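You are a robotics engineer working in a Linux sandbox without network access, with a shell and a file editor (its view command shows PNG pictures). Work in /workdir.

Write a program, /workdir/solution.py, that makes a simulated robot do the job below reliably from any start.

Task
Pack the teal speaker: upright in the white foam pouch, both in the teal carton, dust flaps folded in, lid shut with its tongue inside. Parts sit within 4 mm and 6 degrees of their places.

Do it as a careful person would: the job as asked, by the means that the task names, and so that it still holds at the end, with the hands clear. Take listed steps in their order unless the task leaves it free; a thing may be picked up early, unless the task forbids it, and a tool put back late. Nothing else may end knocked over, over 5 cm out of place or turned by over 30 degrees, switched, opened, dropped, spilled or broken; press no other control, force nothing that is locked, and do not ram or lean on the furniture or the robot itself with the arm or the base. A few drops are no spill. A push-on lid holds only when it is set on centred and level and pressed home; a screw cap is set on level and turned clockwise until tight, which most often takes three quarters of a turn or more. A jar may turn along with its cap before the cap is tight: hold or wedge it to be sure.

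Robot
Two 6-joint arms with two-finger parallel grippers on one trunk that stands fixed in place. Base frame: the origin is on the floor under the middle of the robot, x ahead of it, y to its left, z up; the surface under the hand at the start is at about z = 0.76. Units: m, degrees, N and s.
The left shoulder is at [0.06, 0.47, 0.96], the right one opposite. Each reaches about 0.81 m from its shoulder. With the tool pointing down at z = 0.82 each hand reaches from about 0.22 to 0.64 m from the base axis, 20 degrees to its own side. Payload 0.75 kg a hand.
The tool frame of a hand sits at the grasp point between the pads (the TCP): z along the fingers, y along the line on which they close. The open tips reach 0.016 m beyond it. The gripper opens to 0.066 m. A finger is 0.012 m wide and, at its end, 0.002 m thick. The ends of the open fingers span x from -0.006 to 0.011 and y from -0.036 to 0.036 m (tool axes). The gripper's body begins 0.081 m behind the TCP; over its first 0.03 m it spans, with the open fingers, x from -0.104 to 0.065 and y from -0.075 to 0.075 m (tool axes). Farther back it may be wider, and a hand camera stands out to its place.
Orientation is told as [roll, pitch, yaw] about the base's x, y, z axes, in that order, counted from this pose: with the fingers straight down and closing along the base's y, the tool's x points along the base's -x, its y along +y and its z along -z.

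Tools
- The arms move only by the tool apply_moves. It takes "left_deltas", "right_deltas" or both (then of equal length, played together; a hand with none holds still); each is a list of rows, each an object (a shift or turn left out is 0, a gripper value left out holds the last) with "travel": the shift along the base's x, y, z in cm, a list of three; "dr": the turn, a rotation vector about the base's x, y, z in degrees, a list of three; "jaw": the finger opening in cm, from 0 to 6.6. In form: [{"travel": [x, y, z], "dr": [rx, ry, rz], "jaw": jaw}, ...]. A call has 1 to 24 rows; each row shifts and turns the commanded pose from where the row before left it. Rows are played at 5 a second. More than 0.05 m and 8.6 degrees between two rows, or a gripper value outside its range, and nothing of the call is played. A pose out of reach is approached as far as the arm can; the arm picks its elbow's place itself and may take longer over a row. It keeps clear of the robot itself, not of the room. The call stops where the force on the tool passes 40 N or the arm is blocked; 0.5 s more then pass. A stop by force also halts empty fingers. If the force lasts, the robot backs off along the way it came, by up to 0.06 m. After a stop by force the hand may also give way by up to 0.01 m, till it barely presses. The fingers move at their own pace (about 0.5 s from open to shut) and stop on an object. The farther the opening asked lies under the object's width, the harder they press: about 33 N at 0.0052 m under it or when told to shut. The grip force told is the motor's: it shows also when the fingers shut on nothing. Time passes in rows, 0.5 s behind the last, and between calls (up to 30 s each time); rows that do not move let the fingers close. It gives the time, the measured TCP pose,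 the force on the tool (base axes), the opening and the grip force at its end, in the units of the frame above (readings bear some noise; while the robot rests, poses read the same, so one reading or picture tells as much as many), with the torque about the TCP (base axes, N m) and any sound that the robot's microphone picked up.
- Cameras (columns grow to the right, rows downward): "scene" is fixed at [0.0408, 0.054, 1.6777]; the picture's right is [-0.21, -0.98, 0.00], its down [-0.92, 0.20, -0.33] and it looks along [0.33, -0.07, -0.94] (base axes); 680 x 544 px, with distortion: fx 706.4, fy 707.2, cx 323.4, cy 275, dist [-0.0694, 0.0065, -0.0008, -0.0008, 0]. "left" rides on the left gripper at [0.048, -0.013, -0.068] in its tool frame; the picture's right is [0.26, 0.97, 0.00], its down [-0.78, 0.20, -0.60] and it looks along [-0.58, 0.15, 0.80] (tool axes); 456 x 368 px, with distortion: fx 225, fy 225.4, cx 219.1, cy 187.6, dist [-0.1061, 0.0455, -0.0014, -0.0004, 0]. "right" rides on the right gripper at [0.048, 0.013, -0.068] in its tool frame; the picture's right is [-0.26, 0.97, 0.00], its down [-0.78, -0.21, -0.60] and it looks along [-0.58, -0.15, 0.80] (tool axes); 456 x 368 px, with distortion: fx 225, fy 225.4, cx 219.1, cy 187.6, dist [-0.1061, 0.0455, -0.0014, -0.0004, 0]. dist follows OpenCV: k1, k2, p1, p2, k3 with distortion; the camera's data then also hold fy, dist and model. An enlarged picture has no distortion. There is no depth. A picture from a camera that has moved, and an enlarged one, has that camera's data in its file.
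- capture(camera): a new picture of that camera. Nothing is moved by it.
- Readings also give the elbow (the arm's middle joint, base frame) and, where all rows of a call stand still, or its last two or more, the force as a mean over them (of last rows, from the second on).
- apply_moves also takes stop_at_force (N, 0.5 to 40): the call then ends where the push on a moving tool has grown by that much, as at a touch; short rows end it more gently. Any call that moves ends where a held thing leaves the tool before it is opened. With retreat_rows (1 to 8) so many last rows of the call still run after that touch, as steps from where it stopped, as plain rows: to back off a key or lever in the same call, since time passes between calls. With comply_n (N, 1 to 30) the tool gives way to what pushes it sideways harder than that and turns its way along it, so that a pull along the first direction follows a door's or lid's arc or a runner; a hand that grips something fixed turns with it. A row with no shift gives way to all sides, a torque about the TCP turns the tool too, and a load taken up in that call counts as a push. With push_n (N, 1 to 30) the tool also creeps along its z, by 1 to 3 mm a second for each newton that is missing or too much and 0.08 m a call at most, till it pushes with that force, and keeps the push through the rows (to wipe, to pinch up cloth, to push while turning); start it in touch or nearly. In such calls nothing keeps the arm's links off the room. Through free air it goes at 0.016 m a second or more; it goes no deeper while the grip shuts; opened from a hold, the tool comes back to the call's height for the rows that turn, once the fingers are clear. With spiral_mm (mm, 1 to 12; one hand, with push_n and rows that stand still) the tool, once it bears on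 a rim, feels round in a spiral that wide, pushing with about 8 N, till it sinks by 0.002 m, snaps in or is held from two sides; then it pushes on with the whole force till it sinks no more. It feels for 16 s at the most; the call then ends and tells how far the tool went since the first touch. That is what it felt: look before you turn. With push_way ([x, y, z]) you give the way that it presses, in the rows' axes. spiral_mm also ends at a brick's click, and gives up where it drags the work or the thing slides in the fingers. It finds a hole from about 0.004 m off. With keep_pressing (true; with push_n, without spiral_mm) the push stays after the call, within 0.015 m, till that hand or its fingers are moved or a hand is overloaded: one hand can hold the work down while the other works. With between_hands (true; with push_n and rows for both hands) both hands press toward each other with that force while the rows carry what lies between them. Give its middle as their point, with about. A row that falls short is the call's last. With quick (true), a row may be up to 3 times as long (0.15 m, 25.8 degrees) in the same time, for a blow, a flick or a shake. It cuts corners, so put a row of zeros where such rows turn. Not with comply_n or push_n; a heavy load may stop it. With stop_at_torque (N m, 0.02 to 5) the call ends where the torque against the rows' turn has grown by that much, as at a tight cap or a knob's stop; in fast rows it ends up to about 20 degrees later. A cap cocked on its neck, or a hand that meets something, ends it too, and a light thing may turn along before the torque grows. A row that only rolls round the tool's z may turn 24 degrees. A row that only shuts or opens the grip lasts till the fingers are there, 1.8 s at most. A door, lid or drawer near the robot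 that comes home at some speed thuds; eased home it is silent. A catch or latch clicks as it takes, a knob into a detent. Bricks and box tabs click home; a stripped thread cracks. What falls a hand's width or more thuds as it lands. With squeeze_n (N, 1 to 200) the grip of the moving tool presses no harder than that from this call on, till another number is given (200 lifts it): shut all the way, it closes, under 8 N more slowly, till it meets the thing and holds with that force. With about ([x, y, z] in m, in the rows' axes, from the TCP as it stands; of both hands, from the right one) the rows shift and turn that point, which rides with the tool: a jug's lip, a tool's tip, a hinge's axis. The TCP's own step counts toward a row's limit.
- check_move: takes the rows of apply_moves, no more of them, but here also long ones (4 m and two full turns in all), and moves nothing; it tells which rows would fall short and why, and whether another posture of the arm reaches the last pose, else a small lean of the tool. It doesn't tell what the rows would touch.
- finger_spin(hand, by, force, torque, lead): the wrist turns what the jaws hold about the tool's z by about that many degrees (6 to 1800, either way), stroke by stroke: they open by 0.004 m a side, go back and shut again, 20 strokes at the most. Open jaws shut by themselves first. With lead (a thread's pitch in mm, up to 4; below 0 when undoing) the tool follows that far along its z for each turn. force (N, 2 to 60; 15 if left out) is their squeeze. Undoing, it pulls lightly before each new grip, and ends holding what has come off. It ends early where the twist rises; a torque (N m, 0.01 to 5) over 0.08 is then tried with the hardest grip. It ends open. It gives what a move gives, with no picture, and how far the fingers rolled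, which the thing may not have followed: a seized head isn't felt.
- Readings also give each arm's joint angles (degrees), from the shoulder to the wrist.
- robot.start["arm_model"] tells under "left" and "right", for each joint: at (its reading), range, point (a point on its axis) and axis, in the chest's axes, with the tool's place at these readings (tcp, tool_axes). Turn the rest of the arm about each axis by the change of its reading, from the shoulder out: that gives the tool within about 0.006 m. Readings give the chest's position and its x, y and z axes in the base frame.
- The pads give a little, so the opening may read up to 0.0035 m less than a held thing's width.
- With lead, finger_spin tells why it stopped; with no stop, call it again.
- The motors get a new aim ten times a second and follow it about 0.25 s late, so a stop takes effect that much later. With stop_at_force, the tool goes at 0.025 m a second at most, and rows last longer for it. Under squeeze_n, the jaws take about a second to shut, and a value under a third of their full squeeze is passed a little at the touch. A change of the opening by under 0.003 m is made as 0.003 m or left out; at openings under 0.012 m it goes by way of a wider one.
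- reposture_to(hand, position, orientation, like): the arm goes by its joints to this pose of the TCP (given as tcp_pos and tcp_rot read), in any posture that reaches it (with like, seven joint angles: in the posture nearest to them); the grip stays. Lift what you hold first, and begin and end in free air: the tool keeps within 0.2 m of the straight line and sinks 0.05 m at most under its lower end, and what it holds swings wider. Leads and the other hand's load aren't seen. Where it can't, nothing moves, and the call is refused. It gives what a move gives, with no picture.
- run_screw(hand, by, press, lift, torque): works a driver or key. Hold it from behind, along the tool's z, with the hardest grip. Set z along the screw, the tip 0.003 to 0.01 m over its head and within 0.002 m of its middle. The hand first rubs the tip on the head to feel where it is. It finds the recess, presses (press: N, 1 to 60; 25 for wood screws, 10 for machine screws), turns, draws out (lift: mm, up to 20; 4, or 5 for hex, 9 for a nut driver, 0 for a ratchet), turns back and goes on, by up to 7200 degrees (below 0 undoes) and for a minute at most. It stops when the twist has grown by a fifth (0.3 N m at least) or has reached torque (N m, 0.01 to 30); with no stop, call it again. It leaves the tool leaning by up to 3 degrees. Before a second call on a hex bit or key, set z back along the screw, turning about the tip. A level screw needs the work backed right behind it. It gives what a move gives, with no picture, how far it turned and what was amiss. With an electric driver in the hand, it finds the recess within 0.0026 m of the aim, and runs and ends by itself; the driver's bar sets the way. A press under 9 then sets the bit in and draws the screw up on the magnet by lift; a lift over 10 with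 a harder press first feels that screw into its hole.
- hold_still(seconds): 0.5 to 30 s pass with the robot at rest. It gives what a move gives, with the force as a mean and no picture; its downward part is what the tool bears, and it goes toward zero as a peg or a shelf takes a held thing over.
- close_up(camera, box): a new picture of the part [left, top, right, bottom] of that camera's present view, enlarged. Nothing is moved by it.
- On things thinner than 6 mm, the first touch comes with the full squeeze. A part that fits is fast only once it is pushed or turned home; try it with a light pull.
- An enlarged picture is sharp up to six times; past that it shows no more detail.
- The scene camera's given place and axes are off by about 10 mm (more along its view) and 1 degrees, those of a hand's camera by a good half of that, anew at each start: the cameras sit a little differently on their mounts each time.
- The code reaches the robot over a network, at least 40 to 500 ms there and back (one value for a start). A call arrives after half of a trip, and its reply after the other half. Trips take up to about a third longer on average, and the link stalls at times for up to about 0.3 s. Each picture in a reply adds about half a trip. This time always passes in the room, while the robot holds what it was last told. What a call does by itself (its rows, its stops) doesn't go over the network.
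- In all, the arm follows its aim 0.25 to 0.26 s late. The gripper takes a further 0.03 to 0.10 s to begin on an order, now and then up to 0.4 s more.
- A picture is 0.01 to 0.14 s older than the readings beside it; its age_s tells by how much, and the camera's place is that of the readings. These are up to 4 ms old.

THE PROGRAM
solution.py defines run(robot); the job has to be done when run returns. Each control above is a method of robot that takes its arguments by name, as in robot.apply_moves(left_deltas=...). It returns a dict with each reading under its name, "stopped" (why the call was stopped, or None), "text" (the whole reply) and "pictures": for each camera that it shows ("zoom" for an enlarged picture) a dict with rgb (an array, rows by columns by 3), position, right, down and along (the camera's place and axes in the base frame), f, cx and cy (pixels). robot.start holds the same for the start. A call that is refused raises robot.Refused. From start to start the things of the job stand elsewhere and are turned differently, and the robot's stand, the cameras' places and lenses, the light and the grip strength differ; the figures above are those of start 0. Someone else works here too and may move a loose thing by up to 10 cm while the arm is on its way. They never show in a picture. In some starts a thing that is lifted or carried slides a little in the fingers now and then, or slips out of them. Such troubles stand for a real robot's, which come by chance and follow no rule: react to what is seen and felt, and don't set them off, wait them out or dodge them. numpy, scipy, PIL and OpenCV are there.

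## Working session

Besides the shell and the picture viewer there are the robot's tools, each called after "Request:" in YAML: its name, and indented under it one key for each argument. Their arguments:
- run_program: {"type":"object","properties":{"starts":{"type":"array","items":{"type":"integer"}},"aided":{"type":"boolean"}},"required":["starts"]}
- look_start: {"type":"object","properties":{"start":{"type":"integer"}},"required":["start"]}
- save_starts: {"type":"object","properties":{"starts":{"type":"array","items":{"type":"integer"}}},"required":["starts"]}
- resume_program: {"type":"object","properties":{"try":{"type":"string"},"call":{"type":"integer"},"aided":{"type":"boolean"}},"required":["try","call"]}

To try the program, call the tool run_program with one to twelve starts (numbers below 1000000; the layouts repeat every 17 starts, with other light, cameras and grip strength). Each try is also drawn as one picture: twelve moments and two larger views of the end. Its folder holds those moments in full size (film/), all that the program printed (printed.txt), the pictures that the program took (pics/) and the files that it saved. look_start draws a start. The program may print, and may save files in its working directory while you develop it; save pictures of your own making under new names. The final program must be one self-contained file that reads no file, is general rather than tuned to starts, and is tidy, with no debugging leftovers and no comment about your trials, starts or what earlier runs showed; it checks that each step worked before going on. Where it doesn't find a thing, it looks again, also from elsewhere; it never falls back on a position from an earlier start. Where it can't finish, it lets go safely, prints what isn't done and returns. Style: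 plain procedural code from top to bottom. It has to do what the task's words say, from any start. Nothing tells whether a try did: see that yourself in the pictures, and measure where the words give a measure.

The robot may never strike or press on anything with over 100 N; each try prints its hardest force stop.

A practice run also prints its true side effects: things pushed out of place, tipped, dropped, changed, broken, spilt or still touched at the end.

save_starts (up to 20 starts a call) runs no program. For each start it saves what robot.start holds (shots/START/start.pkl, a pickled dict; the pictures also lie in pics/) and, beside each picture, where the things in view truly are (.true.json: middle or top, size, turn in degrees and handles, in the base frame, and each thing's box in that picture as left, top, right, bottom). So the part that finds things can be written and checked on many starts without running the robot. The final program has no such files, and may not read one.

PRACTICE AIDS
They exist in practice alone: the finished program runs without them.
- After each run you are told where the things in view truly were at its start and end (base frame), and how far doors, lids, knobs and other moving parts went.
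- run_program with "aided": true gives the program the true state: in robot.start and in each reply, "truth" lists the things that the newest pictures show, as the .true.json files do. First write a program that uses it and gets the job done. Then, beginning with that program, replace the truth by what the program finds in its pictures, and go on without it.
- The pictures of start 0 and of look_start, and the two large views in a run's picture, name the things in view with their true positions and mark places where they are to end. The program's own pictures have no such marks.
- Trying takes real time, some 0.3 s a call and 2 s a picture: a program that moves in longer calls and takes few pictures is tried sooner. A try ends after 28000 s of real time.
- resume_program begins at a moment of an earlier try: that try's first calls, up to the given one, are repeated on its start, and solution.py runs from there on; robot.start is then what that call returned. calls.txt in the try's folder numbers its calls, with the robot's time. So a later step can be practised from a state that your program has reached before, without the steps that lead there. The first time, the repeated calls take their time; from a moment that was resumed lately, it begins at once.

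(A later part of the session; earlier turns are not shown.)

Request:
run_program:
  starts: [228,278,230,1022,1023,1024,1025,1026,1027,1028,1029,1030]

```text
start 228: the program ran to its end; ended at 541 s after 249 calls; force stops 0; side effects: none; picture: runs/087_start228/film.png
truly, at the start (base frame, m): teal carton middle [0.346, 0.106, 0.819], turned -17.0 degrees; white foam pouch middle [0.45, -0.015, 0.805], turned 85.0 degrees; teal speaker middle [0.278, -0.084, 0.808], turned 126.0 degrees; tongue of the teal carton middle [0.322, 0.031, 0.926], turned to 100.0 degrees (shut 90.0, open 0.0); teal carton lid middle [0.328, 0.05, 0.899], turned to 140.1 degrees (shut 0.0, open 90.0); right teal dust flap middle [0.281, 0.125, 0.889], turned to 132.0 degrees (shut 0.0, open 90.0); left teal dust flap middle [0.41, 0.084, 0.889], turned to 132.0 degrees (shut 0.0, open 90.0); power key middle [0.557, -0.044, 0.846], slid to -0.0 (shut 0.0, open 0.002); volume knob middle [0.554, -0.017, 0.85], turned to 60.0 degrees (shut 0.0, open 120.0); volume knob middle [0.563, -0.137, 0.85], turned to 60.0 degrees (shut 0.0, open 120.0); power key middle [0.562, -0.164, 0.846], slid to -0.0 (shut 0.0, open 0.002); carrying strap middle [0.558, -0.086, 0.809], turned to -0.0 degrees (shut 0.0, open 180.0); portable speaker middle [0.555, -0.041, 0.802], turned -86.0 degrees; portable speaker middle [0.56, -0.161, 0.802], turned -96.0 degrees; volume knob middle [0.565, -0.257, 0.85], turned to 60.0 degrees (shut 0.0, open 120.0); left dust flap middle [0.623, 0.056, 0.894], turned to 90.0 degrees (shut 0.0, open 90.0)
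truly, at the end (base frame, m): teal carton middle [0.346, 0.137, 0.819], turned 7.0 degrees; white foam pouch middle [0.346, 0.14, 0.809], turned -173.0 degrees; teal speaker middle [0.347, 0.142, 0.816], turned -174.0 degrees; check scale tare button middle [0.274, -0.535, 0.779], slid to -0.0 (shut 0.0, open 0.002); check scale middle [0.36, -0.48, 0.769], turned -90.0 degrees; tongue of the teal carton middle [0.342, 0.17, 0.87], turned to 87.8 degrees (shut 90.0, open 0.0); power key middle [0.567, -0.284, 0.846], slid to -0.0 (shut 0.0, open 0.002); volume knob middle [0.565, -0.257, 0.85], turned to 60.0 degrees (shut 0.0, open 120.0); teal carton lid middle [0.346, 0.136, 0.878], turned to 0.0 degrees (shut 0.0, open 90.0); right teal dust flap middle [0.308, 0.131, 0.877], turned to 0.6 degrees (shut 0.0, open 90.0); left teal dust flap middle [0.384, 0.14, 0.877], turned to 0.6 degrees (shut 0.0, open 90.0); portable speaker middle [0.565, -0.281, 0.802], turned -87.0 degrees; scrap of tape middle [0.583, 0.373, 0.76], turned -48.0 degrees
truly, parts that move: tongue of the teal carton turns from 90 (shut) to 0 (open) degrees: 100 at the start, 0.4 to 101.3 on the way, 87.8 at the end; teal carton lid turns from 0 (shut) to 90 (open) degrees: 140.1 at the start, -0 to 147.4 on the way, 0 at the end; right teal dust flap turns from 0 (shut) to 90 (open) degrees: 132 at the start, -0 to 132.1 on the way, 0.6 at the end; left teal dust flap turns from 0 (shut) to 90 (open) degrees: 132 at the start, -0 to 132 on the way, 0.6 at the end; power key slides from 0 (shut) to 2 (open) mm: -0 at the start, -0 to -0 on the way, -0 at the end; volume knob turns from 0 (shut) to 120 (open) degrees: 60 at the start, 60 to 60 on the way, 60 at the end; volume knob turns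 from 0 (shut) to 120 (open) degrees: 60 at the start, 60 to 60 on the way, 60 at the end; carrying strap turns from 0 (shut) to 180 (open) degrees: -0 at the start, -0 to -0 on the way, -0 at the end
The pouch was last seen 2.1 mm from its place.
The speaker was last seen 1.6 mm from its place.
The speaker is packed and the carton is shut.

start 278: the program ran to its end; ended at 530 s after 269 calls; force stops 0; side effects: none; picture: runs/087_start278/film.png
truly, at the start (base frame, m): teal carton middle [0.413, 0.133, 0.819], turned 36.0 degrees; white foam pouch middle [0.498, -0.176, 0.805], turned 42.0 degrees; teal speaker middle [0.349, -0.092, 0.808], turned -30.0 degrees; right teal dust flap middle [0.359, 0.092, 0.889], turned to 132.0 degrees (shut 0.0, open 90.0); tongue of the teal carton middle [0.459, 0.069, 0.926], turned to 100.0 degrees (shut 90.0, open 0.0); teal carton lid middle [0.448, 0.085, 0.899], turned to 140.1 degrees (shut 0.0, open 90.0); left teal dust flap middle [0.468, 0.171, 0.889], turned to 132.0 degrees (shut 0.0, open 90.0); volume knob middle [0.613, -0.137, 0.85], turned to 60.0 degrees (shut 0.0, open 120.0); power key middle [0.612, -0.164, 0.846], slid to -0.0 (shut 0.0, open 0.002); power key middle [0.607, -0.044, 0.846], slid to -0.0 (shut 0.0, open 0.002); volume knob middle [0.604, -0.017, 0.85], turned to 60.0 degrees (shut 0.0, open 120.0); volume knob middle [0.615, -0.257, 0.85], turned to 60.0 degrees (shut 0.0, open 120.0); carrying strap middle [0.605, -0.206, 0.809], turned to -0.0 degrees (shut 0.0, open 180.0); carrying strap middle [0.608, -0.086, 0.809], turned to -0.0 degrees (shut 0.0, open 180.0); portable speaker middle [0.61, -0.162, 0.802], turned -96.0 degrees; power key middle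 [0.617, -0.284, 0.846], slid to -0.0 (shut 0.0, open 0.002)
truly, at the end (base frame, m): teal carton middle [0.357, 0.141, 0.819], turned 6.0 degrees; white foam pouch middle [0.358, 0.143, 0.809], turned -174.0 degrees; teal speaker middle [0.359, 0.144, 0.816], turned -174.0 degrees; check scale tare button middle [0.324, -0.535, 0.779], slid to -0.0 (shut 0.0, open 0.002); check scale middle [0.41, -0.48, 0.769], turned -90.0 degrees; tongue of the teal carton middle [0.353, 0.173, 0.874], turned to 90.2 degrees (shut 90.0, open 0.0); teal carton lid middle [0.357, 0.139, 0.88], turned to 2.7 degrees (shut 0.0, open 90.0); right teal dust flap middle [0.319, 0.135, 0.877], turned to 1.0 degrees (shut 0.0, open 90.0); left teal dust flap middle [0.395, 0.143, 0.877], turned to 1.0 degrees (shut 0.0, open 90.0); power key middle [0.617, -0.284, 0.846], slid to -0.0 (shut 0.0, open 0.002); volume knob middle [0.615, -0.257, 0.85], turned to 60.0 degrees (shut 0.0, open 120.0)
truly, parts that move: right teal dust flap turns from 0 (shut) to 90 (open) degrees: 132 at the start, -0 to 132.7 on the way, 1 at the end; tongue of the teal carton turns from 90 (shut) to 0 (open) degrees: 100 at the start, 17.4 to 110 on the way, 90.2 at the end; teal carton lid turns from 0 (shut) to 90 (open) degrees: 140.1 at the start, -0 to 153.2 on the way, 2.7 at the end; left teal dust flap turns from 0 (shut) to 90 (open) degrees: 132 at the start, -0 to 132.5 on the way, 1 at the end; volume knob turns from 0 (shut) to 120 (open) degrees: 60 at the start, 60 to 60 on the way, 60 at the end; power key slides from 0 (shut) to 2 (open) mm: -0 at the start, -0 to -0 on the way, -0 at the end; volume knob turns from 0 (shut) to 120 (open) degrees: 60 at the start, 60 to 60 on the way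, 60 at the end; volume knob turns from 0 (shut) to 120 (open) degrees: 60 at the start, 60 to 60 on the way, 60 at the end
Going on from a new look: the right arm was stopped: stopped in row 1 (right hand): the held thing left the tool; the commanded pose is now the measured one
The pouch was last seen 1.5 mm from its place.
The speaker was last seen 1.8 mm from its place.
The speaker is packed and the carton is shut.

start 230: the program ran to its end; ended at 374 s after 186 calls; force stops 0; side effects: none; picture: runs/087_start230/film.png
truly, at the start (base frame, m): teal carton middle [0.438, 0.075, 0.819], turned 129.0 degrees; white foam pouch middle [0.405, -0.138, 0.805], turned 91.0 degrees; teal speaker middle [0.296, -0.077, 0.808], turned -166.0 degrees; left teal dust flap middle [0.398, 0.129, 0.889], turned to 132.0 degrees (shut 0.0, open 90.0); tongue of the teal carton middle [0.5, 0.125, 0.926], turned to 100.0 degrees (shut 90.0, open 0.0); teal carton lid middle [0.485, 0.112, 0.899], turned to 140.1 degrees (shut 0.0, open 90.0); right teal dust flap middle [0.482, 0.024, 0.889], turned to 132.0 degrees (shut 0.0, open 90.0); right dust flap middle [0.621, 0.168, 0.894], turned to 90.0 degrees (shut 0.0, open 90.0); tuck flap middle [0.653, 0.113, 0.952], turned to 12.0 degrees (shut 90.0, open 0.0); left dust flap middle [0.623, 0.056, 0.894], turned to 90.0 degrees (shut 0.0, open 90.0); carton lid middle [0.655, 0.113, 0.911], turned to 90.0 degrees (shut 0.0, open 90.0); volume knob middle [0.554, -0.017, 0.85], turned to 60.0 degrees (shut 0.0, open 120.0); volume knob middle [0.563, -0.137, 0.85], turned to 60.0 degrees (shut 0.0, open 120.0); power key middle [0.562, -0.164, 0.846], slid to -0.0 (shut 0.0, open 0.002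); speaker carton middle [0.621, 0.112, 0.819], turned 91.0 degrees; volume knob middle [0.565, -0.257, 0.85], turned to 60.0 degrees (shut 0.0, open 120.0)
truly, at the end (base frame, m): teal carton middle [0.336, 0.126, 0.819], turned 4.0 degrees; white foam pouch middle [0.337, 0.127, 0.809], turned -176.0 degrees; check scale tare button middle [0.274, -0.535, 0.779], slid to -0.0 (shut 0.0, open 0.002); check scale middle [0.36, -0.48, 0.769], turned -90.0 degrees; tongue of the teal carton middle [0.334, 0.158, 0.87], turned to 87.8 degrees (shut 90.0, open 0.0); power key middle [0.567, -0.284, 0.846], slid to -0.0 (shut 0.0, open 0.002); volume knob middle [0.565, -0.257, 0.85], turned to 60.0 degrees (shut 0.0, open 120.0); teal carton lid middle [0.336, 0.125, 0.878], turned to 0.0 degrees (shut 0.0, open 90.0); right teal dust flap middle [0.298, 0.122, 0.877], turned to 0.6 degrees (shut 0.0, open 90.0); left teal dust flap middle [0.375, 0.127, 0.877], turned to 0.6 degrees (shut 0.0, open 90.0); portable speaker middle [0.565, -0.281, 0.802], turned -87.0 degrees; scrap of tape middle [0.583, 0.373, 0.76], turned -48.0 degrees
truly, parts that move: left teal dust flap turns from 0 (shut) to 90 (open) degrees: 132 at the start, -0 to 132 on the way, 0.6 at the end; tongue of the teal carton turns from 90 (shut) to 0 (open) degrees: 100 at the start, 17.6 to 106.6 on the way, 87.8 at the end; teal carton lid turns from 0 (shut) to 90 (open) degrees: 140.1 at the start, -0 to 143.4 on the way, 0 at the end; right teal dust flap turns from 0 (shut) to 90 (open) degrees: 132 at the start, -0 to 132.1 on the way, 0.6 at the end; right dust flap turns from 0 (shut) to 90 (open) degrees: 90 at the start, 90 to 90 on the way, 90 at the end; tuck flap turns from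 90 (shut) to 0 (open) degrees: 12 at the start, 12 to 12 on the way, 12 at the end; left dust flap turns from 0 (shut) to 90 (open) degrees: 90 at the start, 90 to 90 on the way, 90 at the end; carton lid turns from 0 (shut) to 90 (open) degrees: 90 at the start, 90 to 90 on the way, 90 at the end
The pouch was last seen 0.8 mm from its place.
The speaker was last seen 0.5 mm from its place.
The speaker is packed and the carton is shut.

start 1022: the program ran to its end; ended at 494 s after 209 calls; force stops 0; side effects: none; picture: runs/087_start1022/film.png
truly, at the start (base frame, m): teal carton middle [0.35, -0.005, 0.819], turned 48.0 degrees; white foam pouch middle [0.447, -0.164, 0.805], turned 30.0 degrees; teal speaker middle [0.473, 0.044, 0.808], turned -103.0 degrees; tongue of the teal carton middle [0.409, -0.058, 0.926], turned to 100.0 degrees (shut 90.0, open 0.0); right teal dust flap middle [0.306, -0.056, 0.889], turned to 132.0 degrees (shut 0.0, open 90.0); teal carton lid middle [0.394, -0.044, 0.899], turned to 140.1 degrees (shut 0.0, open 90.0); left teal dust flap middle [0.396, 0.044, 0.889], turned to 132.0 degrees (shut 0.0, open 90.0); volume knob middle [0.563, -0.187, 0.85], turned to 60.0 degrees (shut 0.0, open 120.0); power key middle [0.557, -0.094, 0.846], slid to -0.0 (shut 0.0, open 0.002); volume knob middle [0.554, -0.067, 0.85], turned to 60.0 degrees (shut 0.0, open 120.0); power key middle [0.562, -0.214, 0.846], slid to -0.0 (shut 0.0, open 0.002); carrying strap middle [0.558, -0.136, 0.809], turned to -0.0 degrees (shut 0.0, open 180.0); portable speaker middle [0.555, -0.091, 0.802], turned -86.0 degrees; portable speaker middle [0.56, -0.211, 0.802], turned -96.0 degrees; volume knob middle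 [0.565, -0.307, 0.85], turned to 60.0 degrees (shut 0.0, open 120.0); carrying strap middle [0.555, -0.256, 0.809], turned to -0.0 degrees (shut 0.0, open 180.0)
truly, at the end (base frame, m): teal carton middle [0.356, 0.129, 0.819], turned 4.0 degrees; white foam pouch middle [0.355, 0.128, 0.809], turned -177.0 degrees; teal speaker middle [0.355, 0.128, 0.816], turned 3.0 degrees; check scale tare button middle [0.274, -0.585, 0.779], slid to -0.0 (shut 0.0, open 0.002); check scale middle [0.36, -0.53, 0.769], turned -90.0 degrees; carrying strap middle [0.567, -0.376, 0.809], turned to -0.0 degrees (shut 0.0, open 180.0); tongue of the teal carton middle [0.353, 0.161, 0.872], turned to 89.1 degrees (shut 90.0, open 0.0); volume knob middle [0.565, -0.307, 0.85], turned to 60.0 degrees (shut 0.0, open 120.0); portable speaker middle [0.565, -0.331, 0.802], turned -87.0 degrees; teal carton lid middle [0.356, 0.127, 0.879], turned to 1.3 degrees (shut 0.0, open 90.0); right teal dust flap middle [0.317, 0.125, 0.877], turned to 0.8 degrees (shut 0.0, open 90.0); left teal dust flap middle [0.394, 0.129, 0.877], turned to 0.8 degrees (shut 0.0, open 90.0); power key middle [0.562, -0.214, 0.846], slid to -0.0 (shut 0.0, open 0.002); scrap of tape middle [0.583, 0.323, 0.76], turned -48.0 degrees
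truly, parts that move: tongue of the teal carton turns from 90 (shut) to 0 (open) degrees: 100 at the start, 16.9 to 110 on the way, 89.1 at the end; right teal dust flap turns from 0 (shut) to 90 (open) degrees: 132 at the start, -0 to 132.1 on the way, 0.8 at the end; teal carton lid turns from 0 (shut) to 90 (open) degrees: 140.1 at the start, -0 to 143.8 on the way, 1.3 at the end; left teal dust flap turns from 0 (shut) to 90 (open) degrees: 132 at the start, -0 to 132.4 on the way, 0.8 at the end; volume knob turns from 0 (shut) to 120 (open) degrees: 60 at the start, 60 to 60 on the way, 60 at the end; power key slides from 0 (shut) to 2 (open) mm: -0 at the start, -0 to -0 on the way, -0 at the end; volume knob turns from 0 (shut) to 120 (open) degrees: 60 at the start, 60 to 60 on the way, 60 at the end; carrying strap turns from 0 (shut) to 180 (open) degrees: -0 at the start, -0 to -0 on the way, -0 at the end
The pouch was last seen 0.8 mm from its place.
The speaker was last seen 0.9 mm from its place.
The speaker is packed and the carton is shut.

start 1023: the program ran to its end; ended at 365 s after 178 calls; force stops 0; side effects: none; picture: runs/087_start1023/film.png
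truly, at the start (base frame, m): teal carton middle [0.371, 0.135, 0.819], turned 3.0 degrees; white foam pouch middle [0.44, -0.2, 0.805], turned 123.0 degrees; teal speaker middle [0.32, -0.077, 0.808], turned 30.0 degrees; left teal dust flap middle [0.438, 0.137, 0.889], turned to 132.0 degrees (shut 0.0, open 90.0); right teal dust flap middle [0.304, 0.13, 0.889], turned to 132.0 degrees (shut 0.0, open 90.0); teal carton lid middle [0.374, 0.076, 0.899], turned to 140.1 degrees (shut 0.0, open 90.0); tongue of the teal carton middle [0.375, 0.056, 0.926], turned to 100.0 degrees (shut 90.0, open 0.0); right dust flap middle [0.621, 0.218, 0.894], turned to 90.0 degrees (shut 0.0, open 90.0); volume knob middle [0.563, -0.087, 0.85], turned to 60.0 degrees (shut 0.0, open 120.0); power key middle [0.562, -0.114, 0.846], slid to -0.0 (shut 0.0, open 0.002); tuck flap middle [0.653, 0.163, 0.952], turned to 12.0 degrees (shut 90.0, open 0.0); volume knob middle [0.554, 0.033, 0.85], turned to 60.0 degrees (shut 0.0, open 120.0); left dust flap middle [0.623, 0.106, 0.894], turned to 90.0 degrees (shut 0.0, open 90.0); volume knob middle [0.565, -0.207, 0.85], turned to 60.0 degrees (shut 0.0, open 120.0); carton lid middle [0.655, 0.163, 0.911], turned to 90.0 degrees (shut 0.0, open 90.0); power key middle [0.557, 0.006, 0.846], slid to -0.0 (shut 0.0, open 0.002)
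truly, at the end (base frame, m): teal carton middle [0.371, 0.134, 0.819], turned 3.0 degrees; check scale tare button middle [0.274, -0.485, 0.779], slid to -0.0 (shut 0.0, open 0.002); check scale middle [0.36, -0.43, 0.769], turned -90.0 degrees; tongue of the teal carton middle [0.369, 0.167, 0.87], turned to 87.8 degrees (shut 90.0, open 0.0); right teal dust flap middle [0.332, 0.131, 0.877], turned to 0.6 degrees (shut 0.0, open 90.0); teal carton lid middle [0.371, 0.133, 0.878], turned to 0.0 degrees (shut 0.0, open 90.0); scrap of tape middle [0.583, 0.423, 0.76], turned -48.0 degrees; left teal dust flap middle [0.409, 0.134, 0.877], turned to 0.6 degrees (shut 0.0, open 90.0); carrying strap middle [0.567, -0.276, 0.809], turned to -0.0 degrees (shut 0.0, open 180.0); power key middle [0.567, -0.234, 0.846], slid to -0.0 (shut 0.0, open 0.002); volume knob middle [0.565, -0.207, 0.85], turned to 60.0 degrees (shut 0.0, open 120.0)
truly, parts that move: left teal dust flap turns from 0 (shut) to 90 (open) degrees: 132 at the start, -0 to 132 on the way, 0.6 at the end; right teal dust flap turns from 0 (shut) to 90 (open) degrees: 132 at the start, -0 to 132 on the way, 0.6 at the end; teal carton lid turns from 0 (shut) to 90 (open) degrees: 140.1 at the start, -0 to 145.7 on the way, 0 at the end; tongue of the teal carton turns from 90 (shut) to 0 (open) degrees: 100 at the start, 14.7 to 103.4 on the way, 87.8 at the end; right dust flap turns from 0 (shut) to 90 (open) degrees: 90 at the start, 90 to 90 on the way, 90 at the end; volume knob turns from 0 (shut) to 120 (open) degrees: 60 at the start, 60 to 60 on the way, 60 at the end; power key slides from 0 (shut) to 2 (open) mm: -0 at the start, -0 to -0 on the way, -0 at the end; tuck flap turns from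 90 (shut) to 0 (open) degrees: 12 at the start, 12 to 12 on the way, 12 at the end
The pouch was last seen 0.7 mm from its place.
The speaker was last seen 2.2 mm from its place.
The speaker is packed and the carton is shut.

start 1024: the program ran to its end; ended at 4108 s after 1473 calls; force stops 0; side effects: none; picture: runs/087_start1024/film.png
truly, at the start (base frame, m): teal carton middle [0.448, 0.146, 0.819], turned 41.0 degrees; white foam pouch middle [0.443, -0.04, 0.805], turned 119.0 degrees; teal speaker middle [0.398, -0.178, 0.808], turned 163.0 degrees; right teal dust flap middle [0.398, 0.1, 0.889], turned to 132.0 degrees (shut 0.0, open 90.0); tongue of the teal carton middle [0.5, 0.087, 0.926], turned to 100.0 degrees (shut 90.0, open 0.0); teal carton lid middle [0.487, 0.102, 0.899], turned to 140.1 degrees (shut 0.0, open 90.0); left teal dust flap middle [0.499, 0.189, 0.889], turned to 132.0 degrees (shut 0.0, open 90.0); volume knob middle [0.654, 0.033, 0.85], turned to 60.0 degrees (shut 0.0, open 120.0); power key middle [0.657, 0.006, 0.846], slid to -0.0 (shut 0.0, open 0.002); left dust flap middle [0.723, 0.106, 0.894], turned to 90.0 degrees (shut 0.0, open 90.0); portable speaker middle [0.655, 0.009, 0.802], turned -86.0 degrees; right dust flap middle [0.721, 0.218, 0.894], turned to 90.0 degrees (shut 0.0, open 90.0); tuck flap middle [0.753, 0.163, 0.952], turned to 12.0 degrees (shut 90.0, open 0.0); carrying strap middle [0.658, -0.036, 0.809], turned to -0.0 degrees (shut 0.0, open 180.0); volume knob middle [0.663, -0.087, 0.85], turned to 60.0 degrees (shut 0.0, open 120.0); carton lid middle [0.755, 0.163, 0.911], turned to 90.0 degrees (shut 0.0, open 90.0)
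truly, at the end (base frame, m): teal carton middle [0.411, 0.139, 0.819], turned 10.0 degrees; white foam pouch middle [0.411, 0.14, 0.809], turned 12.0 degrees; teal speaker middle [0.411, 0.138, 0.816], turned -169.0 degrees; check scale tare button middle [0.374, -0.485, 0.779], slid to -0.0 (shut 0.0, open 0.002); check scale middle [0.46, -0.43, 0.769], turned -90.0 degrees; tongue of the teal carton middle [0.406, 0.17, 0.912], turned to 23.2 degrees (shut 90.0, open 0.0); teal carton lid middle [0.412, 0.134, 0.895], turned to 29.9 degrees (shut 0.0, open 90.0); right teal dust flap middle [0.374, 0.131, 0.878], turned to 5.1 degrees (shut 0.0, open 90.0); left teal dust flap middle [0.45, 0.144, 0.878], turned to 5.1 degrees (shut 0.0, open 90.0)
truly, parts that move: right teal dust flap turns from 0 (shut) to 90 (open) degrees: 132 at the start, -0 to 133 on the way, 5.1 at the end; tongue of the teal carton turns from 90 (shut) to 0 (open) degrees: 100 at the start, 0.2 to 110 on the way, 23.2 at the end; teal carton lid turns from 0 (shut) to 90 (open) degrees: 140.1 at the start, -0 to 150.7 on the way, 29.9 at the end; left teal dust flap turns from 0 (shut) to 90 (open) degrees: 132 at the start, -0 to 132.4 on the way, 5.1 at the end; volume knob turns from 0 (shut) to 120 (open) degrees: 60 at the start, 60 to 60 on the way, 60 at the end; power key slides from 0 (shut) to 2 (open) mm: -0 at the start, -0 to -0 on the way, -0 at the end; left dust flap turns from 0 (shut) to 90 (open) degrees: 90 at the start, 90 to 90 on the way, 90 at the end; right dust flap turns from 0 (shut) to 90 (open) degrees: 90 at the start, 90 to 90 on the way, 90 at the end
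Going on from a new look: the carton is not where it was seen before
Going on from a new look: the lid does not stay shut
Going on from a new look: the lid does not stay shut
Going on from a new look: the lid does not stay shut
Going on from a new look: the lid does not stay shut
Going on from a new look: the lid does not stay shut
Going on from a new look: the lid does not stay shut
Going on from a new look: the lid does not stay shut
Going on from a new look: the lid does not stay shut
Going on from a new look: the lid does not stay shut
The pouch was last seen 0.3 mm from its place.
The speaker was last seen 1.7 mm from its place.
Not done: the carton is not shut

start 1025: the program ran to its end; ended at 380 s after 189 calls; force stops 0; side effects: none; picture: runs/087_start1025/film.png
truly, at the start (base frame, m): teal carton middle [0.398, 0.143, 0.819], turned 32.0 degrees; white foam pouch middle [0.481, -0.149, 0.805], turned -92.0 degrees; teal speaker middle [0.348, -0.042, 0.808], turned 95.0 degrees; left teal dust flap middle [0.456, 0.177, 0.889], turned to 132.0 degrees (shut 0.0, open 90.0); teal carton lid middle [0.429, 0.092, 0.899], turned to 140.1 degrees (shut 0.0, open 90.0); right teal dust flap middle [0.342, 0.106, 0.889], turned to 132.0 degrees (shut 0.0, open 90.0); tongue of the teal carton middle [0.44, 0.076, 0.926], turned to 100.0 degrees (shut 90.0, open 0.0); volume knob middle [0.615, -0.157, 0.85], turned to 60.0 degrees (shut 0.0, open 120.0); power key middle [0.617, -0.184, 0.846], slid to -0.0 (shut 0.0, open 0.002); volume knob middle [0.604, 0.083, 0.85], turned to 60.0 degrees (shut 0.0, open 120.0); right dust flap middle [0.671, 0.268, 0.894], turned to 90.0 degrees (shut 0.0, open 90.0); power key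 middle [0.612, -0.064, 0.846], slid to -0.0 (shut 0.0, open 0.002); check scale middle [0.41, -0.38, 0.769], turned -90.0 degrees; carrying strap middle [0.605, -0.106, 0.809], turned to -0.0 degrees (shut 0.0, open 180.0); left dust flap middle [0.673, 0.156, 0.894], turned to 90.0 degrees (shut 0.0, open 90.0); portable speaker middle [0.615, -0.182, 0.802], turned -87.0 degrees
truly, at the end (base frame, m): teal carton middle [0.363, 0.138, 0.819], turned 4.0 degrees; teal speaker middle [0.365, 0.138, 0.816], turned -176.0 degrees; check scale tare button middle [0.324, -0.435, 0.779], slid to -0.0 (shut 0.0, open 0.002); check scale middle [0.41, -0.38, 0.769], turned -90.0 degrees; tongue of the teal carton middle [0.36, 0.17, 0.872], turned to 88.8 degrees (shut 90.0, open 0.0); teal carton lid middle [0.363, 0.137, 0.879], turned to 1.0 degrees (shut 0.0, open 90.0); right teal dust flap middle [0.325, 0.133, 0.877], turned to 0.8 degrees (shut 0.0, open 90.0); left teal dust flap middle [0.401, 0.139, 0.877], turned to 0.8 degrees (shut 0.0, open 90.0)
truly, parts that move: left teal dust flap turns from 0 (shut) to 90 (open) degrees: 132 at the start, -0 to 132.1 on the way, 0.8 at the end; teal carton lid turns from 0 (shut) to 90 (open) degrees: 140.1 at the start, -0 to 146.3 on the way, 1 at the end; right teal dust flap turns from 0 (shut) to 90 (open) degrees: 132 at the start, -0 to 132.1 on the way, 0.8 at the end; tongue of the teal carton turns from 90 (shut) to 0 (open) degrees: 100 at the start, 16.5 to 110 on the way, 88.8 at the end; volume knob turns from 0 (shut) to 120 (open) degrees: 60 at the start, 60 to 60 on the way, 60 at the end; power key slides from 0 (shut) to 2 (open) mm: -0 at the start, -0 to -0 on the way, -0 at the end; volume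 knob turns from 0 (shut) to 120 (open) degrees: 60 at the start, 60 to 60 on the way, 60 at the end; right dust flap turns from 0 (shut) to 90 (open) degrees: 90 at the start, 90 to 90 on the way, 90 at the end
The pouch was last seen 2.6 mm from its place.
The speaker was last seen 0.3 mm from its place.
The speaker is packed and the carton is shut.

start 1026: the program ran to its end; ended at 402 s after 220 calls; force stops 0; side effects: none; picture: runs/087_start1026/film.png
truly, at the start (base frame, m): teal carton middle [0.413, 0.133, 0.819], turned 36.0 degrees; white foam pouch middle [0.498, -0.176, 0.805], turned 42.0 degrees; teal speaker middle [0.349, -0.092, 0.808], turned -30.0 degrees; right teal dust flap middle [0.359, 0.092, 0.889], turned to 132.0 degrees (shut 0.0, open 90.0); tongue of the teal carton middle [0.459, 0.069, 0.926], turned to 100.0 degrees (shut 90.0, open 0.0); teal carton lid middle [0.448, 0.085, 0.899], turned to 140.1 degrees (shut 0.0, open 90.0); left teal dust flap middle [0.468, 0.171, 0.889], turned to 132.0 degrees (shut 0.0, open 90.0); volume knob middle [0.604, -0.017, 0.85], turned to 60.0 degrees (shut 0.0, open 120.0); power key middle [0.607, -0.044, 0.846], slid to -0.0 (shut 0.0, open 0.002); volume knob middle [0.613, -0.137, 0.85], turned to 60.0 degrees (shut 0.0, open 120.0); power key middle [0.612, -0.164, 0.846], slid to -0.0 (shut 0.0, open 0.002); carrying strap middle [0.608, -0.086, 0.809], turned to -0.0 degrees (shut 0.0, open 180.0); portable speaker middle [0.605, -0.042, 0.802], turned -86.0 degrees; portable speaker middle [0.61, -0.162, 0.802], turned -96.0 degrees; left dust flap middle [0.673, 0.056, 0.894], turned to 90.0 degrees (shut 0.0, open 90.0); carrying strap middle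 [0.605, -0.206, 0.809], turned to -0.0 degrees (shut 0.0, open 180.0)
truly, at the end (base frame, m): teal carton middle [0.357, 0.139, 0.819], turned 5.0 degrees; teal speaker middle [0.353, 0.139, 0.816], turned 5.0 degrees; check scale tare button middle [0.324, -0.535, 0.779], slid to -0.0 (shut 0.0, open 0.002); check scale middle [0.41, -0.48, 0.769], turned -90.0 degrees; tongue of the teal carton middle [0.354, 0.172, 0.87], turned to 87.8 degrees (shut 90.0, open 0.0); teal carton lid middle [0.357, 0.138, 0.878], turned to 0.0 degrees (shut 0.0, open 90.0); right teal dust flap middle [0.319, 0.134, 0.877], turned to 0.6 degrees (shut 0.0, open 90.0); left teal dust flap middle [0.396, 0.141, 0.877], turned to 0.6 degrees (shut 0.0, open 90.0); power key middle [0.617, -0.284, 0.846], slid to -0.0 (shut 0.0, open 0.002); carrying strap middle [0.617, -0.326, 0.809], turned to -0.0 degrees (shut 0.0, open 180.0); volume knob middle [0.615, -0.257, 0.85], turned to 60.0 degrees (shut 0.0, open 120.0)
truly, parts that move: right teal dust flap turns from 0 (shut) to 90 (open) degrees: 132 at the start, -0 to 132.1 on the way, 0.6 at the end; tongue of the teal carton turns from 90 (shut) to 0 (open) degrees: 100 at the start, 17 to 107.8 on the way, 87.8 at the end; teal carton lid turns from 0 (shut) to 90 (open) degrees: 140.1 at the start, -0 to 143.3 on the way, 0 at the end; left teal dust flap turns from 0 (shut) to 90 (open) degrees: 132 at the start, -0 to 132.1 on the way, 0.6 at the end; volume knob turns from 0 (shut) to 120 (open) degrees: 60 at the start, 60 to 60 on the way, 60 at the end; power key slides from 0 (shut) to 2 (open) mm: -0 at the start, -0 to -0 on the way, -0 at the end; volume knob turns from 0 (shut) to 120 (open) degrees: 60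 at the start, 60 to 60 on the way, 60 at the end; carrying strap turns from 0 (shut) to 180 (open) degrees: -0 at the start, -0 to -0 on the way, -0 at the end
The pouch was last seen 2.2 mm from its place.
The speaker was last seen 2.6 mm from its place.
The speaker is packed and the carton is shut.

start 1027: the program ran to its end; ended at 399 s after 198 calls; force stops 0; side effects: none; picture: runs/087_start1027/film.png
truly, at the start (base frame, m): teal carton middle [0.346, 0.106, 0.819], turned -17.0 degrees; white foam pouch middle [0.45, -0.015, 0.805], turned 85.0 degrees; teal speaker middle [0.278, -0.084, 0.808], turned 126.0 degrees; tongue of the teal carton middle [0.322, 0.031, 0.926], turned to 100.0 degrees (shut 90.0, open 0.0); right teal dust flap middle [0.281, 0.125, 0.889], turned to 132.0 degrees (shut 0.0, open 90.0); teal carton lid middle [0.328, 0.05, 0.899], turned to 140.1 degrees (shut 0.0, open 90.0); left teal dust flap middle [0.41, 0.084, 0.889], turned to 132.0 degrees (shut 0.0, open 90.0); volume knob middle [0.563, -0.137, 0.85], turned to 60.0 degrees (shut 0.0, open 120.0); power key middle [0.562, -0.164, 0.846], slid to -0.0 (shut 0.0, open 0.002); power key middle [0.557, -0.044, 0.846], slid to -0.0 (shut 0.0, open 0.002); volume knob middle [0.554, -0.017, 0.85], turned to 60.0 degrees (shut 0.0, open 120.0); volume knob middle [0.565, -0.257, 0.85], turned to 60.0 degrees (shut 0.0, open 120.0); carrying strap middle [0.555, -0.206, 0.809], turned to -0.0 degrees (shut 0.0, open 180.0); carrying strap middle [0.558, -0.086, 0.809], turned to -0.0 degrees (shut 0.0, open 180.0); portable speaker middle [0.56, -0.162, 0.802], turned -96.0 degrees; portable speaker middle [0.555, -0.042, 0.802], turned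 -86.0 degrees
truly, at the end (base frame, m): teal carton middle [0.346, 0.135, 0.819], turned 6.0 degrees; white foam pouch middle [0.347, 0.135, 0.809], turned -174.0 degrees; teal speaker middle [0.347, 0.135, 0.816], turned -174.0 degrees; check scale tare button middle [0.274, -0.535, 0.779], slid to -0.0 (shut 0.0, open 0.002); check scale middle [0.36, -0.48, 0.769], turned -90.0 degrees; tongue of the teal carton middle [0.343, 0.167, 0.871], turned to 88.0 degrees (shut 90.0, open 0.0); power key middle [0.567, -0.284, 0.846], slid to -0.0 (shut 0.0, open 0.002); teal carton lid middle [0.346, 0.134, 0.878], turned to 0.2 degrees (shut 0.0, open 90.0); right teal dust flap middle [0.308, 0.129, 0.877], turned to 0.7 degrees (shut 0.0, open 90.0); left teal dust flap middle [0.384, 0.137, 0.877], turned to 0.7 degrees (shut 0.0, open 90.0); volume knob middle [0.565, -0.257, 0.85], turned to 60.0 degrees (shut 0.0, open 120.0); portable speaker middle [0.565, -0.282, 0.802], turned -87.0 degrees; scrap of tape middle [0.583, 0.373, 0.76], turned -48.0 degrees
truly, parts that move: tongue of the teal carton turns from 90 (shut) to 0 (open) degrees: 100 at the start, 17.4 to 110 on the way, 88 at the end; right teal dust flap turns from 0 (shut) to 90 (open) degrees: 132 at the start, -0 to 132.1 on the way, 0.7 at the end; teal carton lid turns from 0 (shut) to 90 (open) degrees: 140.1 at the start, -0 to 142.8 on the way, 0.2 at the end; left teal dust flap turns from 0 (shut) to 90 (open) degrees: 132 at the start, -0 to 132 on the way, 0.7 at the end; volume knob turns from 0 (shut) to 120 (open) degrees: 60 at the start, 60 to 60 on the way, 60 at the end; power key slides from 0 (shut) to 2 (open) mm: -0 at the start, -0 to -0 on the way, -0 at the end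; volume knob turns from 0 (shut) to 120 (open) degrees: 60 at the start, 60 to 60 on the way, 60 at the end; volume knob turns from 0 (shut) to 120 (open) degrees: 60 at the start, 60 to 60 on the way, 60 at the end
The pouch was last seen 0.7 mm from its place.
The speaker was last seen 0.5 mm from its place.
The speaker is packed and the carton is shut.

start 1028: the program ran to its end; ended at 474 s after 195 calls; force stops 0; side effects: none; picture: runs/087_start1028/film.png
truly, at the start (base frame, m): teal carton middle [0.42, 0.173, 0.819], turned -47.0 degrees; white foam pouch middle [0.443, -0.155, 0.805], turned -137.0 degrees; teal speaker middle [0.395, -0.016, 0.808], turned -81.0 degrees; tongue of the teal carton middle [0.362, 0.119, 0.926], turned to 100.0 degrees (shut 90.0, open 0.0); teal carton lid middle [0.376, 0.132, 0.899], turned to 140.1 degrees (shut 0.0, open 90.0); right teal dust flap middle [0.373, 0.221, 0.889], turned to 132.0 degrees (shut 0.0, open 90.0); left teal dust flap middle [0.464, 0.122, 0.889], turned to 132.0 degrees (shut 0.0, open 90.0); power key middle [0.562, -0.114, 0.846], slid to -0.0 (shut 0.0, open 0.002); volume knob middle [0.563, -0.087, 0.85], turned to 60.0 degrees (shut 0.0, open 120.0); volume knob middle [0.565, -0.207, 0.85], turned to 60.0 degrees (shut 0.0, open 120.0); carrying strap middle [0.555, -0.156, 0.809], turned to -0.0 degrees (shut 0.0, open 180.0); portable speaker middle [0.56, -0.112, 0.802], turned -96.0 degrees; power key middle [0.567, -0.234, 0.846], slid to -0.0 (shut 0.0, open 0.002); power key middle [0.557, 0.006, 0.846], slid to -0.0 (shut 0.0, open 0.002); carrying strap middle [0.558, -0.036, 0.809], turned to -0.0 degrees (shut 0.0, open 180.0); volume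 knob middle [0.554, 0.033, 0.85], turned to 60.0 degrees (shut 0.0, open 120.0)
truly, at the end (base frame, m): teal carton middle [0.354, 0.134, 0.819], turned 6.0 degrees; white foam pouch middle [0.355, 0.134, 0.809], turned 6.0 degrees; teal speaker middle [0.355, 0.134, 0.816], turned 5.0 degrees; check scale tare button middle [0.274, -0.485, 0.779], slid to -0.0 (shut 0.0, open 0.002); check scale middle [0.36, -0.43, 0.769], turned -90.0 degrees; tongue of the teal carton middle [0.351, 0.167, 0.872], turned to 89.1 degrees (shut 90.0, open 0.0); teal carton lid middle [0.354, 0.133, 0.879], turned to 1.3 degrees (shut 0.0, open 90.0); right teal dust flap middle [0.316, 0.129, 0.877], turned to 0.8 degrees (shut 0.0, open 90.0); left teal dust flap middle [0.393, 0.136, 0.877], turned to 0.8 degrees (shut 0.0, open 90.0); power key middle [0.567, -0.234, 0.846], slid to -0.0 (shut 0.0, open 0.002); volume knob middle [0.565, -0.207, 0.85], turned to 60.0 degrees (shut 0.0, open 120.0)
truly, parts that move: tongue of the teal carton turns from 90 (shut) to 0 (open) degrees: 100 at the start, 14.4 to 110 on the way, 89.1 at the end; teal carton lid turns from 0 (shut) to 90 (open) degrees: 140.1 at the start, -0 to 144.1 on the way, 1.3 at the end; right teal dust flap turns from 0 (shut) to 90 (open) degrees: 132 at the start, -0 to 132.3 on the way, 0.8 at the end; left teal dust flap turns from 0 (shut) to 90 (open) degrees: 132 at the start, -0 to 132 on the way, 0.8 at the end; power key slides from 0 (shut) to 2 (open) mm: -0 at the start, -0 to -0 on the way, -0 at the end; volume knob turns from 0 (shut) to 120 (open) degrees: 60 at the start, 60 to 60 on the way, 60 at the end; volume knob turns from 0 (shut) to 120 (open) degrees: 60 at the start,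 60 to 60 on the way, 60 at the end; carrying strap turns from 0 (shut) to 180 (open) degrees: -0 at the start, -0 to -0 on the way, -0 at the end
The pouch was last seen 0.8 mm from its place.
The speaker was last seen 0.9 mm from its place.
The speaker is packed and the carton is shut.

start 1029: the program ran to its end; ended at 414 s after 201 calls; force stops 0; side effects: none; picture: runs/087_start1029/film.png
truly, at the start (base frame, m): teal carton middle [0.438, 0.075, 0.819], turned 129.0 degrees; white foam pouch middle [0.405, -0.138, 0.805], turned 91.0 degrees; teal speaker middle [0.296, -0.077, 0.808], turned -166.0 degrees; left teal dust flap middle [0.398, 0.129, 0.889], turned to 132.0 degrees (shut 0.0, open 90.0); tongue of the teal carton middle [0.5, 0.125, 0.926], turned to 100.0 degrees (shut 90.0, open 0.0); teal carton lid middle [0.485, 0.112, 0.899], turned to 140.1 degrees (shut 0.0, open 90.0); right teal dust flap middle [0.482, 0.024, 0.889], turned to 132.0 degrees (shut 0.0, open 90.0); volume knob middle [0.554, -0.017, 0.85], turned to 60.0 degrees (shut 0.0, open 120.0); right dust flap middle [0.621, 0.168, 0.894], turned to 90.0 degrees (shut 0.0, open 90.0); tuck flap middle [0.653, 0.113, 0.952], turned to 12.0 degrees (shut 90.0, open 0.0); left dust flap middle [0.623, 0.056, 0.894], turned to 90.0 degrees (shut 0.0, open 90.0); volume knob middle [0.563, -0.137, 0.85], turned to 60.0 degrees (shut 0.0, open 120.0); power key middle [0.562, -0.164, 0.846], slid to -0.0 (shut 0.0, open 0.002); power key middle [0.557, -0.044, 0.846], slid to -0.0 (shut 0.0, open 0.002); carton lid middle [0.655, 0.113, 0.911], turned to 90.0 degrees (shut 0.0, open 90.0); volume knob middle [0.565, -0.257, 0.85], turned to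 60.0 degrees (shut 0.0, open 120.0)
truly, at the end (base frame, m): teal carton middle [0.33, 0.126, 0.819], turned 4.0 degrees; white foam pouch middle [0.33, 0.127, 0.809], turned -176.0 degrees; teal speaker middle [0.329, 0.129, 0.816], turned 4.0 degrees; check scale tare button middle [0.274, -0.535, 0.779], slid to -0.0 (shut 0.0, open 0.002); check scale middle [0.36, -0.48, 0.769], turned -90.0 degrees; tongue of the teal carton middle [0.328, 0.158, 0.871], turned to 88.1 degrees (shut 90.0, open 0.0); teal carton lid middle [0.33, 0.124, 0.878], turned to 0.3 degrees (shut 0.0, open 90.0); right teal dust flap middle [0.292, 0.121, 0.877], turned to 0.7 degrees (shut 0.0, open 90.0); left teal dust flap middle [0.369, 0.126, 0.877], turned to 0.7 degrees (shut 0.0, open 90.0); volume knob middle [0.565, -0.257, 0.85], turned to 60.0 degrees (shut 0.0, open 120.0); portable speaker middle [0.565, -0.281, 0.802], turned -87.0 degrees; scrap of tape middle [0.583, 0.373, 0.76], turned -48.0 degrees
truly, parts that move: left teal dust flap turns from 0 (shut) to 90 (open) degrees: 132 at the start, -0 to 132 on the way, 0.7 at the end; tongue of the teal carton turns from 90 (shut) to 0 (open) degrees: 100 at the start, 15.7 to 110 on the way, 88.1 at the end; teal carton lid turns from 0 (shut) to 90 (open) degrees: 140.1 at the start, -0 to 144.2 on the way, 0.3 at the end; right teal dust flap turns from 0 (shut) to 90 (open) degrees: 132 at the start, -0 to 132.1 on the way, 0.7 at the end; volume knob turns from 0 (shut) to 120 (open) degrees: 60 at the start, 60 to 60 on the way, 60 at the end; right dust flap turns from 0 (shut) to 90 (open) degrees: 90 at the start, 90 to 90 on the way, 90 at the end; tuck flap turns from 90 (shut) to 0 (open) degrees: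 12 at the start, 12 to 12 on the way, 12 at the end; left dust flap turns from 0 (shut) to 90 (open) degrees: 90 at the start, 90 to 90 on the way, 90 at the end
The pouch was last seen 0.4 mm from its place.
The speaker was last seen 0.6 mm from its place.
The speaker is packed and the carton is shut.

start 1030: the program ran to its end; ended at 425 s after 217 calls; force stops 0; side effects: none; picture: runs/087_start1030/film.png
truly, at the start (base frame, m): teal carton middle [0.384, 0.16, 0.819], turned 148.0 degrees; white foam pouch middle [0.464, -0.063, 0.805], turned -117.0 degrees; teal speaker middle [0.34, -0.131, 0.808], turned -51.0 degrees; left teal dust flap middle [0.328, 0.197, 0.889], turned to 132.0 degrees (shut 0.0, open 90.0); tongue of the teal carton middle [0.426, 0.227, 0.926], turned to 100.0 degrees (shut 90.0, open 0.0); teal carton lid middle [0.416, 0.211, 0.899], turned to 140.1 degrees (shut 0.0, open 90.0); right teal dust flap middle [0.442, 0.126, 0.889], turned to 132.0 degrees (shut 0.0, open 90.0); volume knob middle [0.615, -0.157, 0.85], turned to 60.0 degrees (shut 0.0, open 120.0); power key middle [0.612, -0.064, 0.846], slid to -0.0 (shut 0.0, open 0.002); volume knob middle [0.613, -0.037, 0.85], turned to 60.0 degrees (shut 0.0, open 120.0); power key middle [0.617, -0.184, 0.846], slid to -0.0 (shut 0.0, open 0.002); carrying strap middle [0.605, -0.106, 0.809], turned to -0.0 degrees (shut 0.0, open 180.0); portable speaker middle [0.61, -0.062, 0.802], turned -96.0 degrees; check scale middle [0.41, -0.38, 0.769], turned -90.0 degrees; portable speaker middle [0.615, -0.182, 0.802], turned -87.0 degrees; volume knob middle [0.604, 0.083, 0.85], turned to 60.0 degrees (shut 0.0, open 120.0)
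truly, at the end (base frame, m): teal carton middle [0.352, 0.129, 0.819], turned 5.0 degrees; white foam pouch middle [0.352, 0.129, 0.809], turned 5.0 degrees; teal speaker middle [0.351, 0.129, 0.816], turned 5.0 degrees; check scale tare button middle [0.324, -0.435, 0.779], slid to -0.0 (shut 0.0, open 0.002); check scale middle [0.41, -0.38, 0.769], turned -90.0 degrees; tongue of the teal carton middle [0.349, 0.161, 0.871], turned to 88.0 degrees (shut 90.0, open 0.0); teal carton lid middle [0.352, 0.128, 0.878], turned to 0.1 degrees (shut 0.0, open 90.0); right teal dust flap middle [0.314, 0.124, 0.877], turned to 0.6 degrees (shut 0.0, open 90.0); left teal dust flap middle [0.39, 0.131, 0.877], turned to 0.6 degrees (shut 0.0, open 90.0)
truly, parts that move: left teal dust flap turns from 0 (shut) to 90 (open) degrees: 132 at the start, -0 to 132 on the way, 0.6 at the end; tongue of the teal carton turns from 90 (shut) to 0 (open) degrees: 100 at the start, 15 to 110 on the way, 88 at the end; teal carton lid turns from 0 (shut) to 90 (open) degrees: 140.1 at the start, -0 to 145 on the way, 0.1 at the end; right teal dust flap turns from 0 (shut) to 90 (open) degrees: 132 at the start, -0 to 132.1 on the way, 0.6 at the end; volume knob turns from 0 (shut) to 120 (open) degrees: 60 at the start, 60 to 60 on the way, 60 at the end; power key slides from 0 (shut) to 2 (open) mm: -0 at the start, -0 to -0 on the way, -0 at the end; volume knob turns from 0 (shut) to 120 (open) degrees: 60 at the start, 60 to 60 on the way, 60 at the end; carrying strap turns from 0 (shut) to 180 (open) degrees: -0 at the start, -0 to -0 on the way, -0 at the end
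The pouch was last seen 0.7 mm from its place.
The speaker was last seen 0.2 mm from its place.
The speaker is packed and the carton is shut.
```

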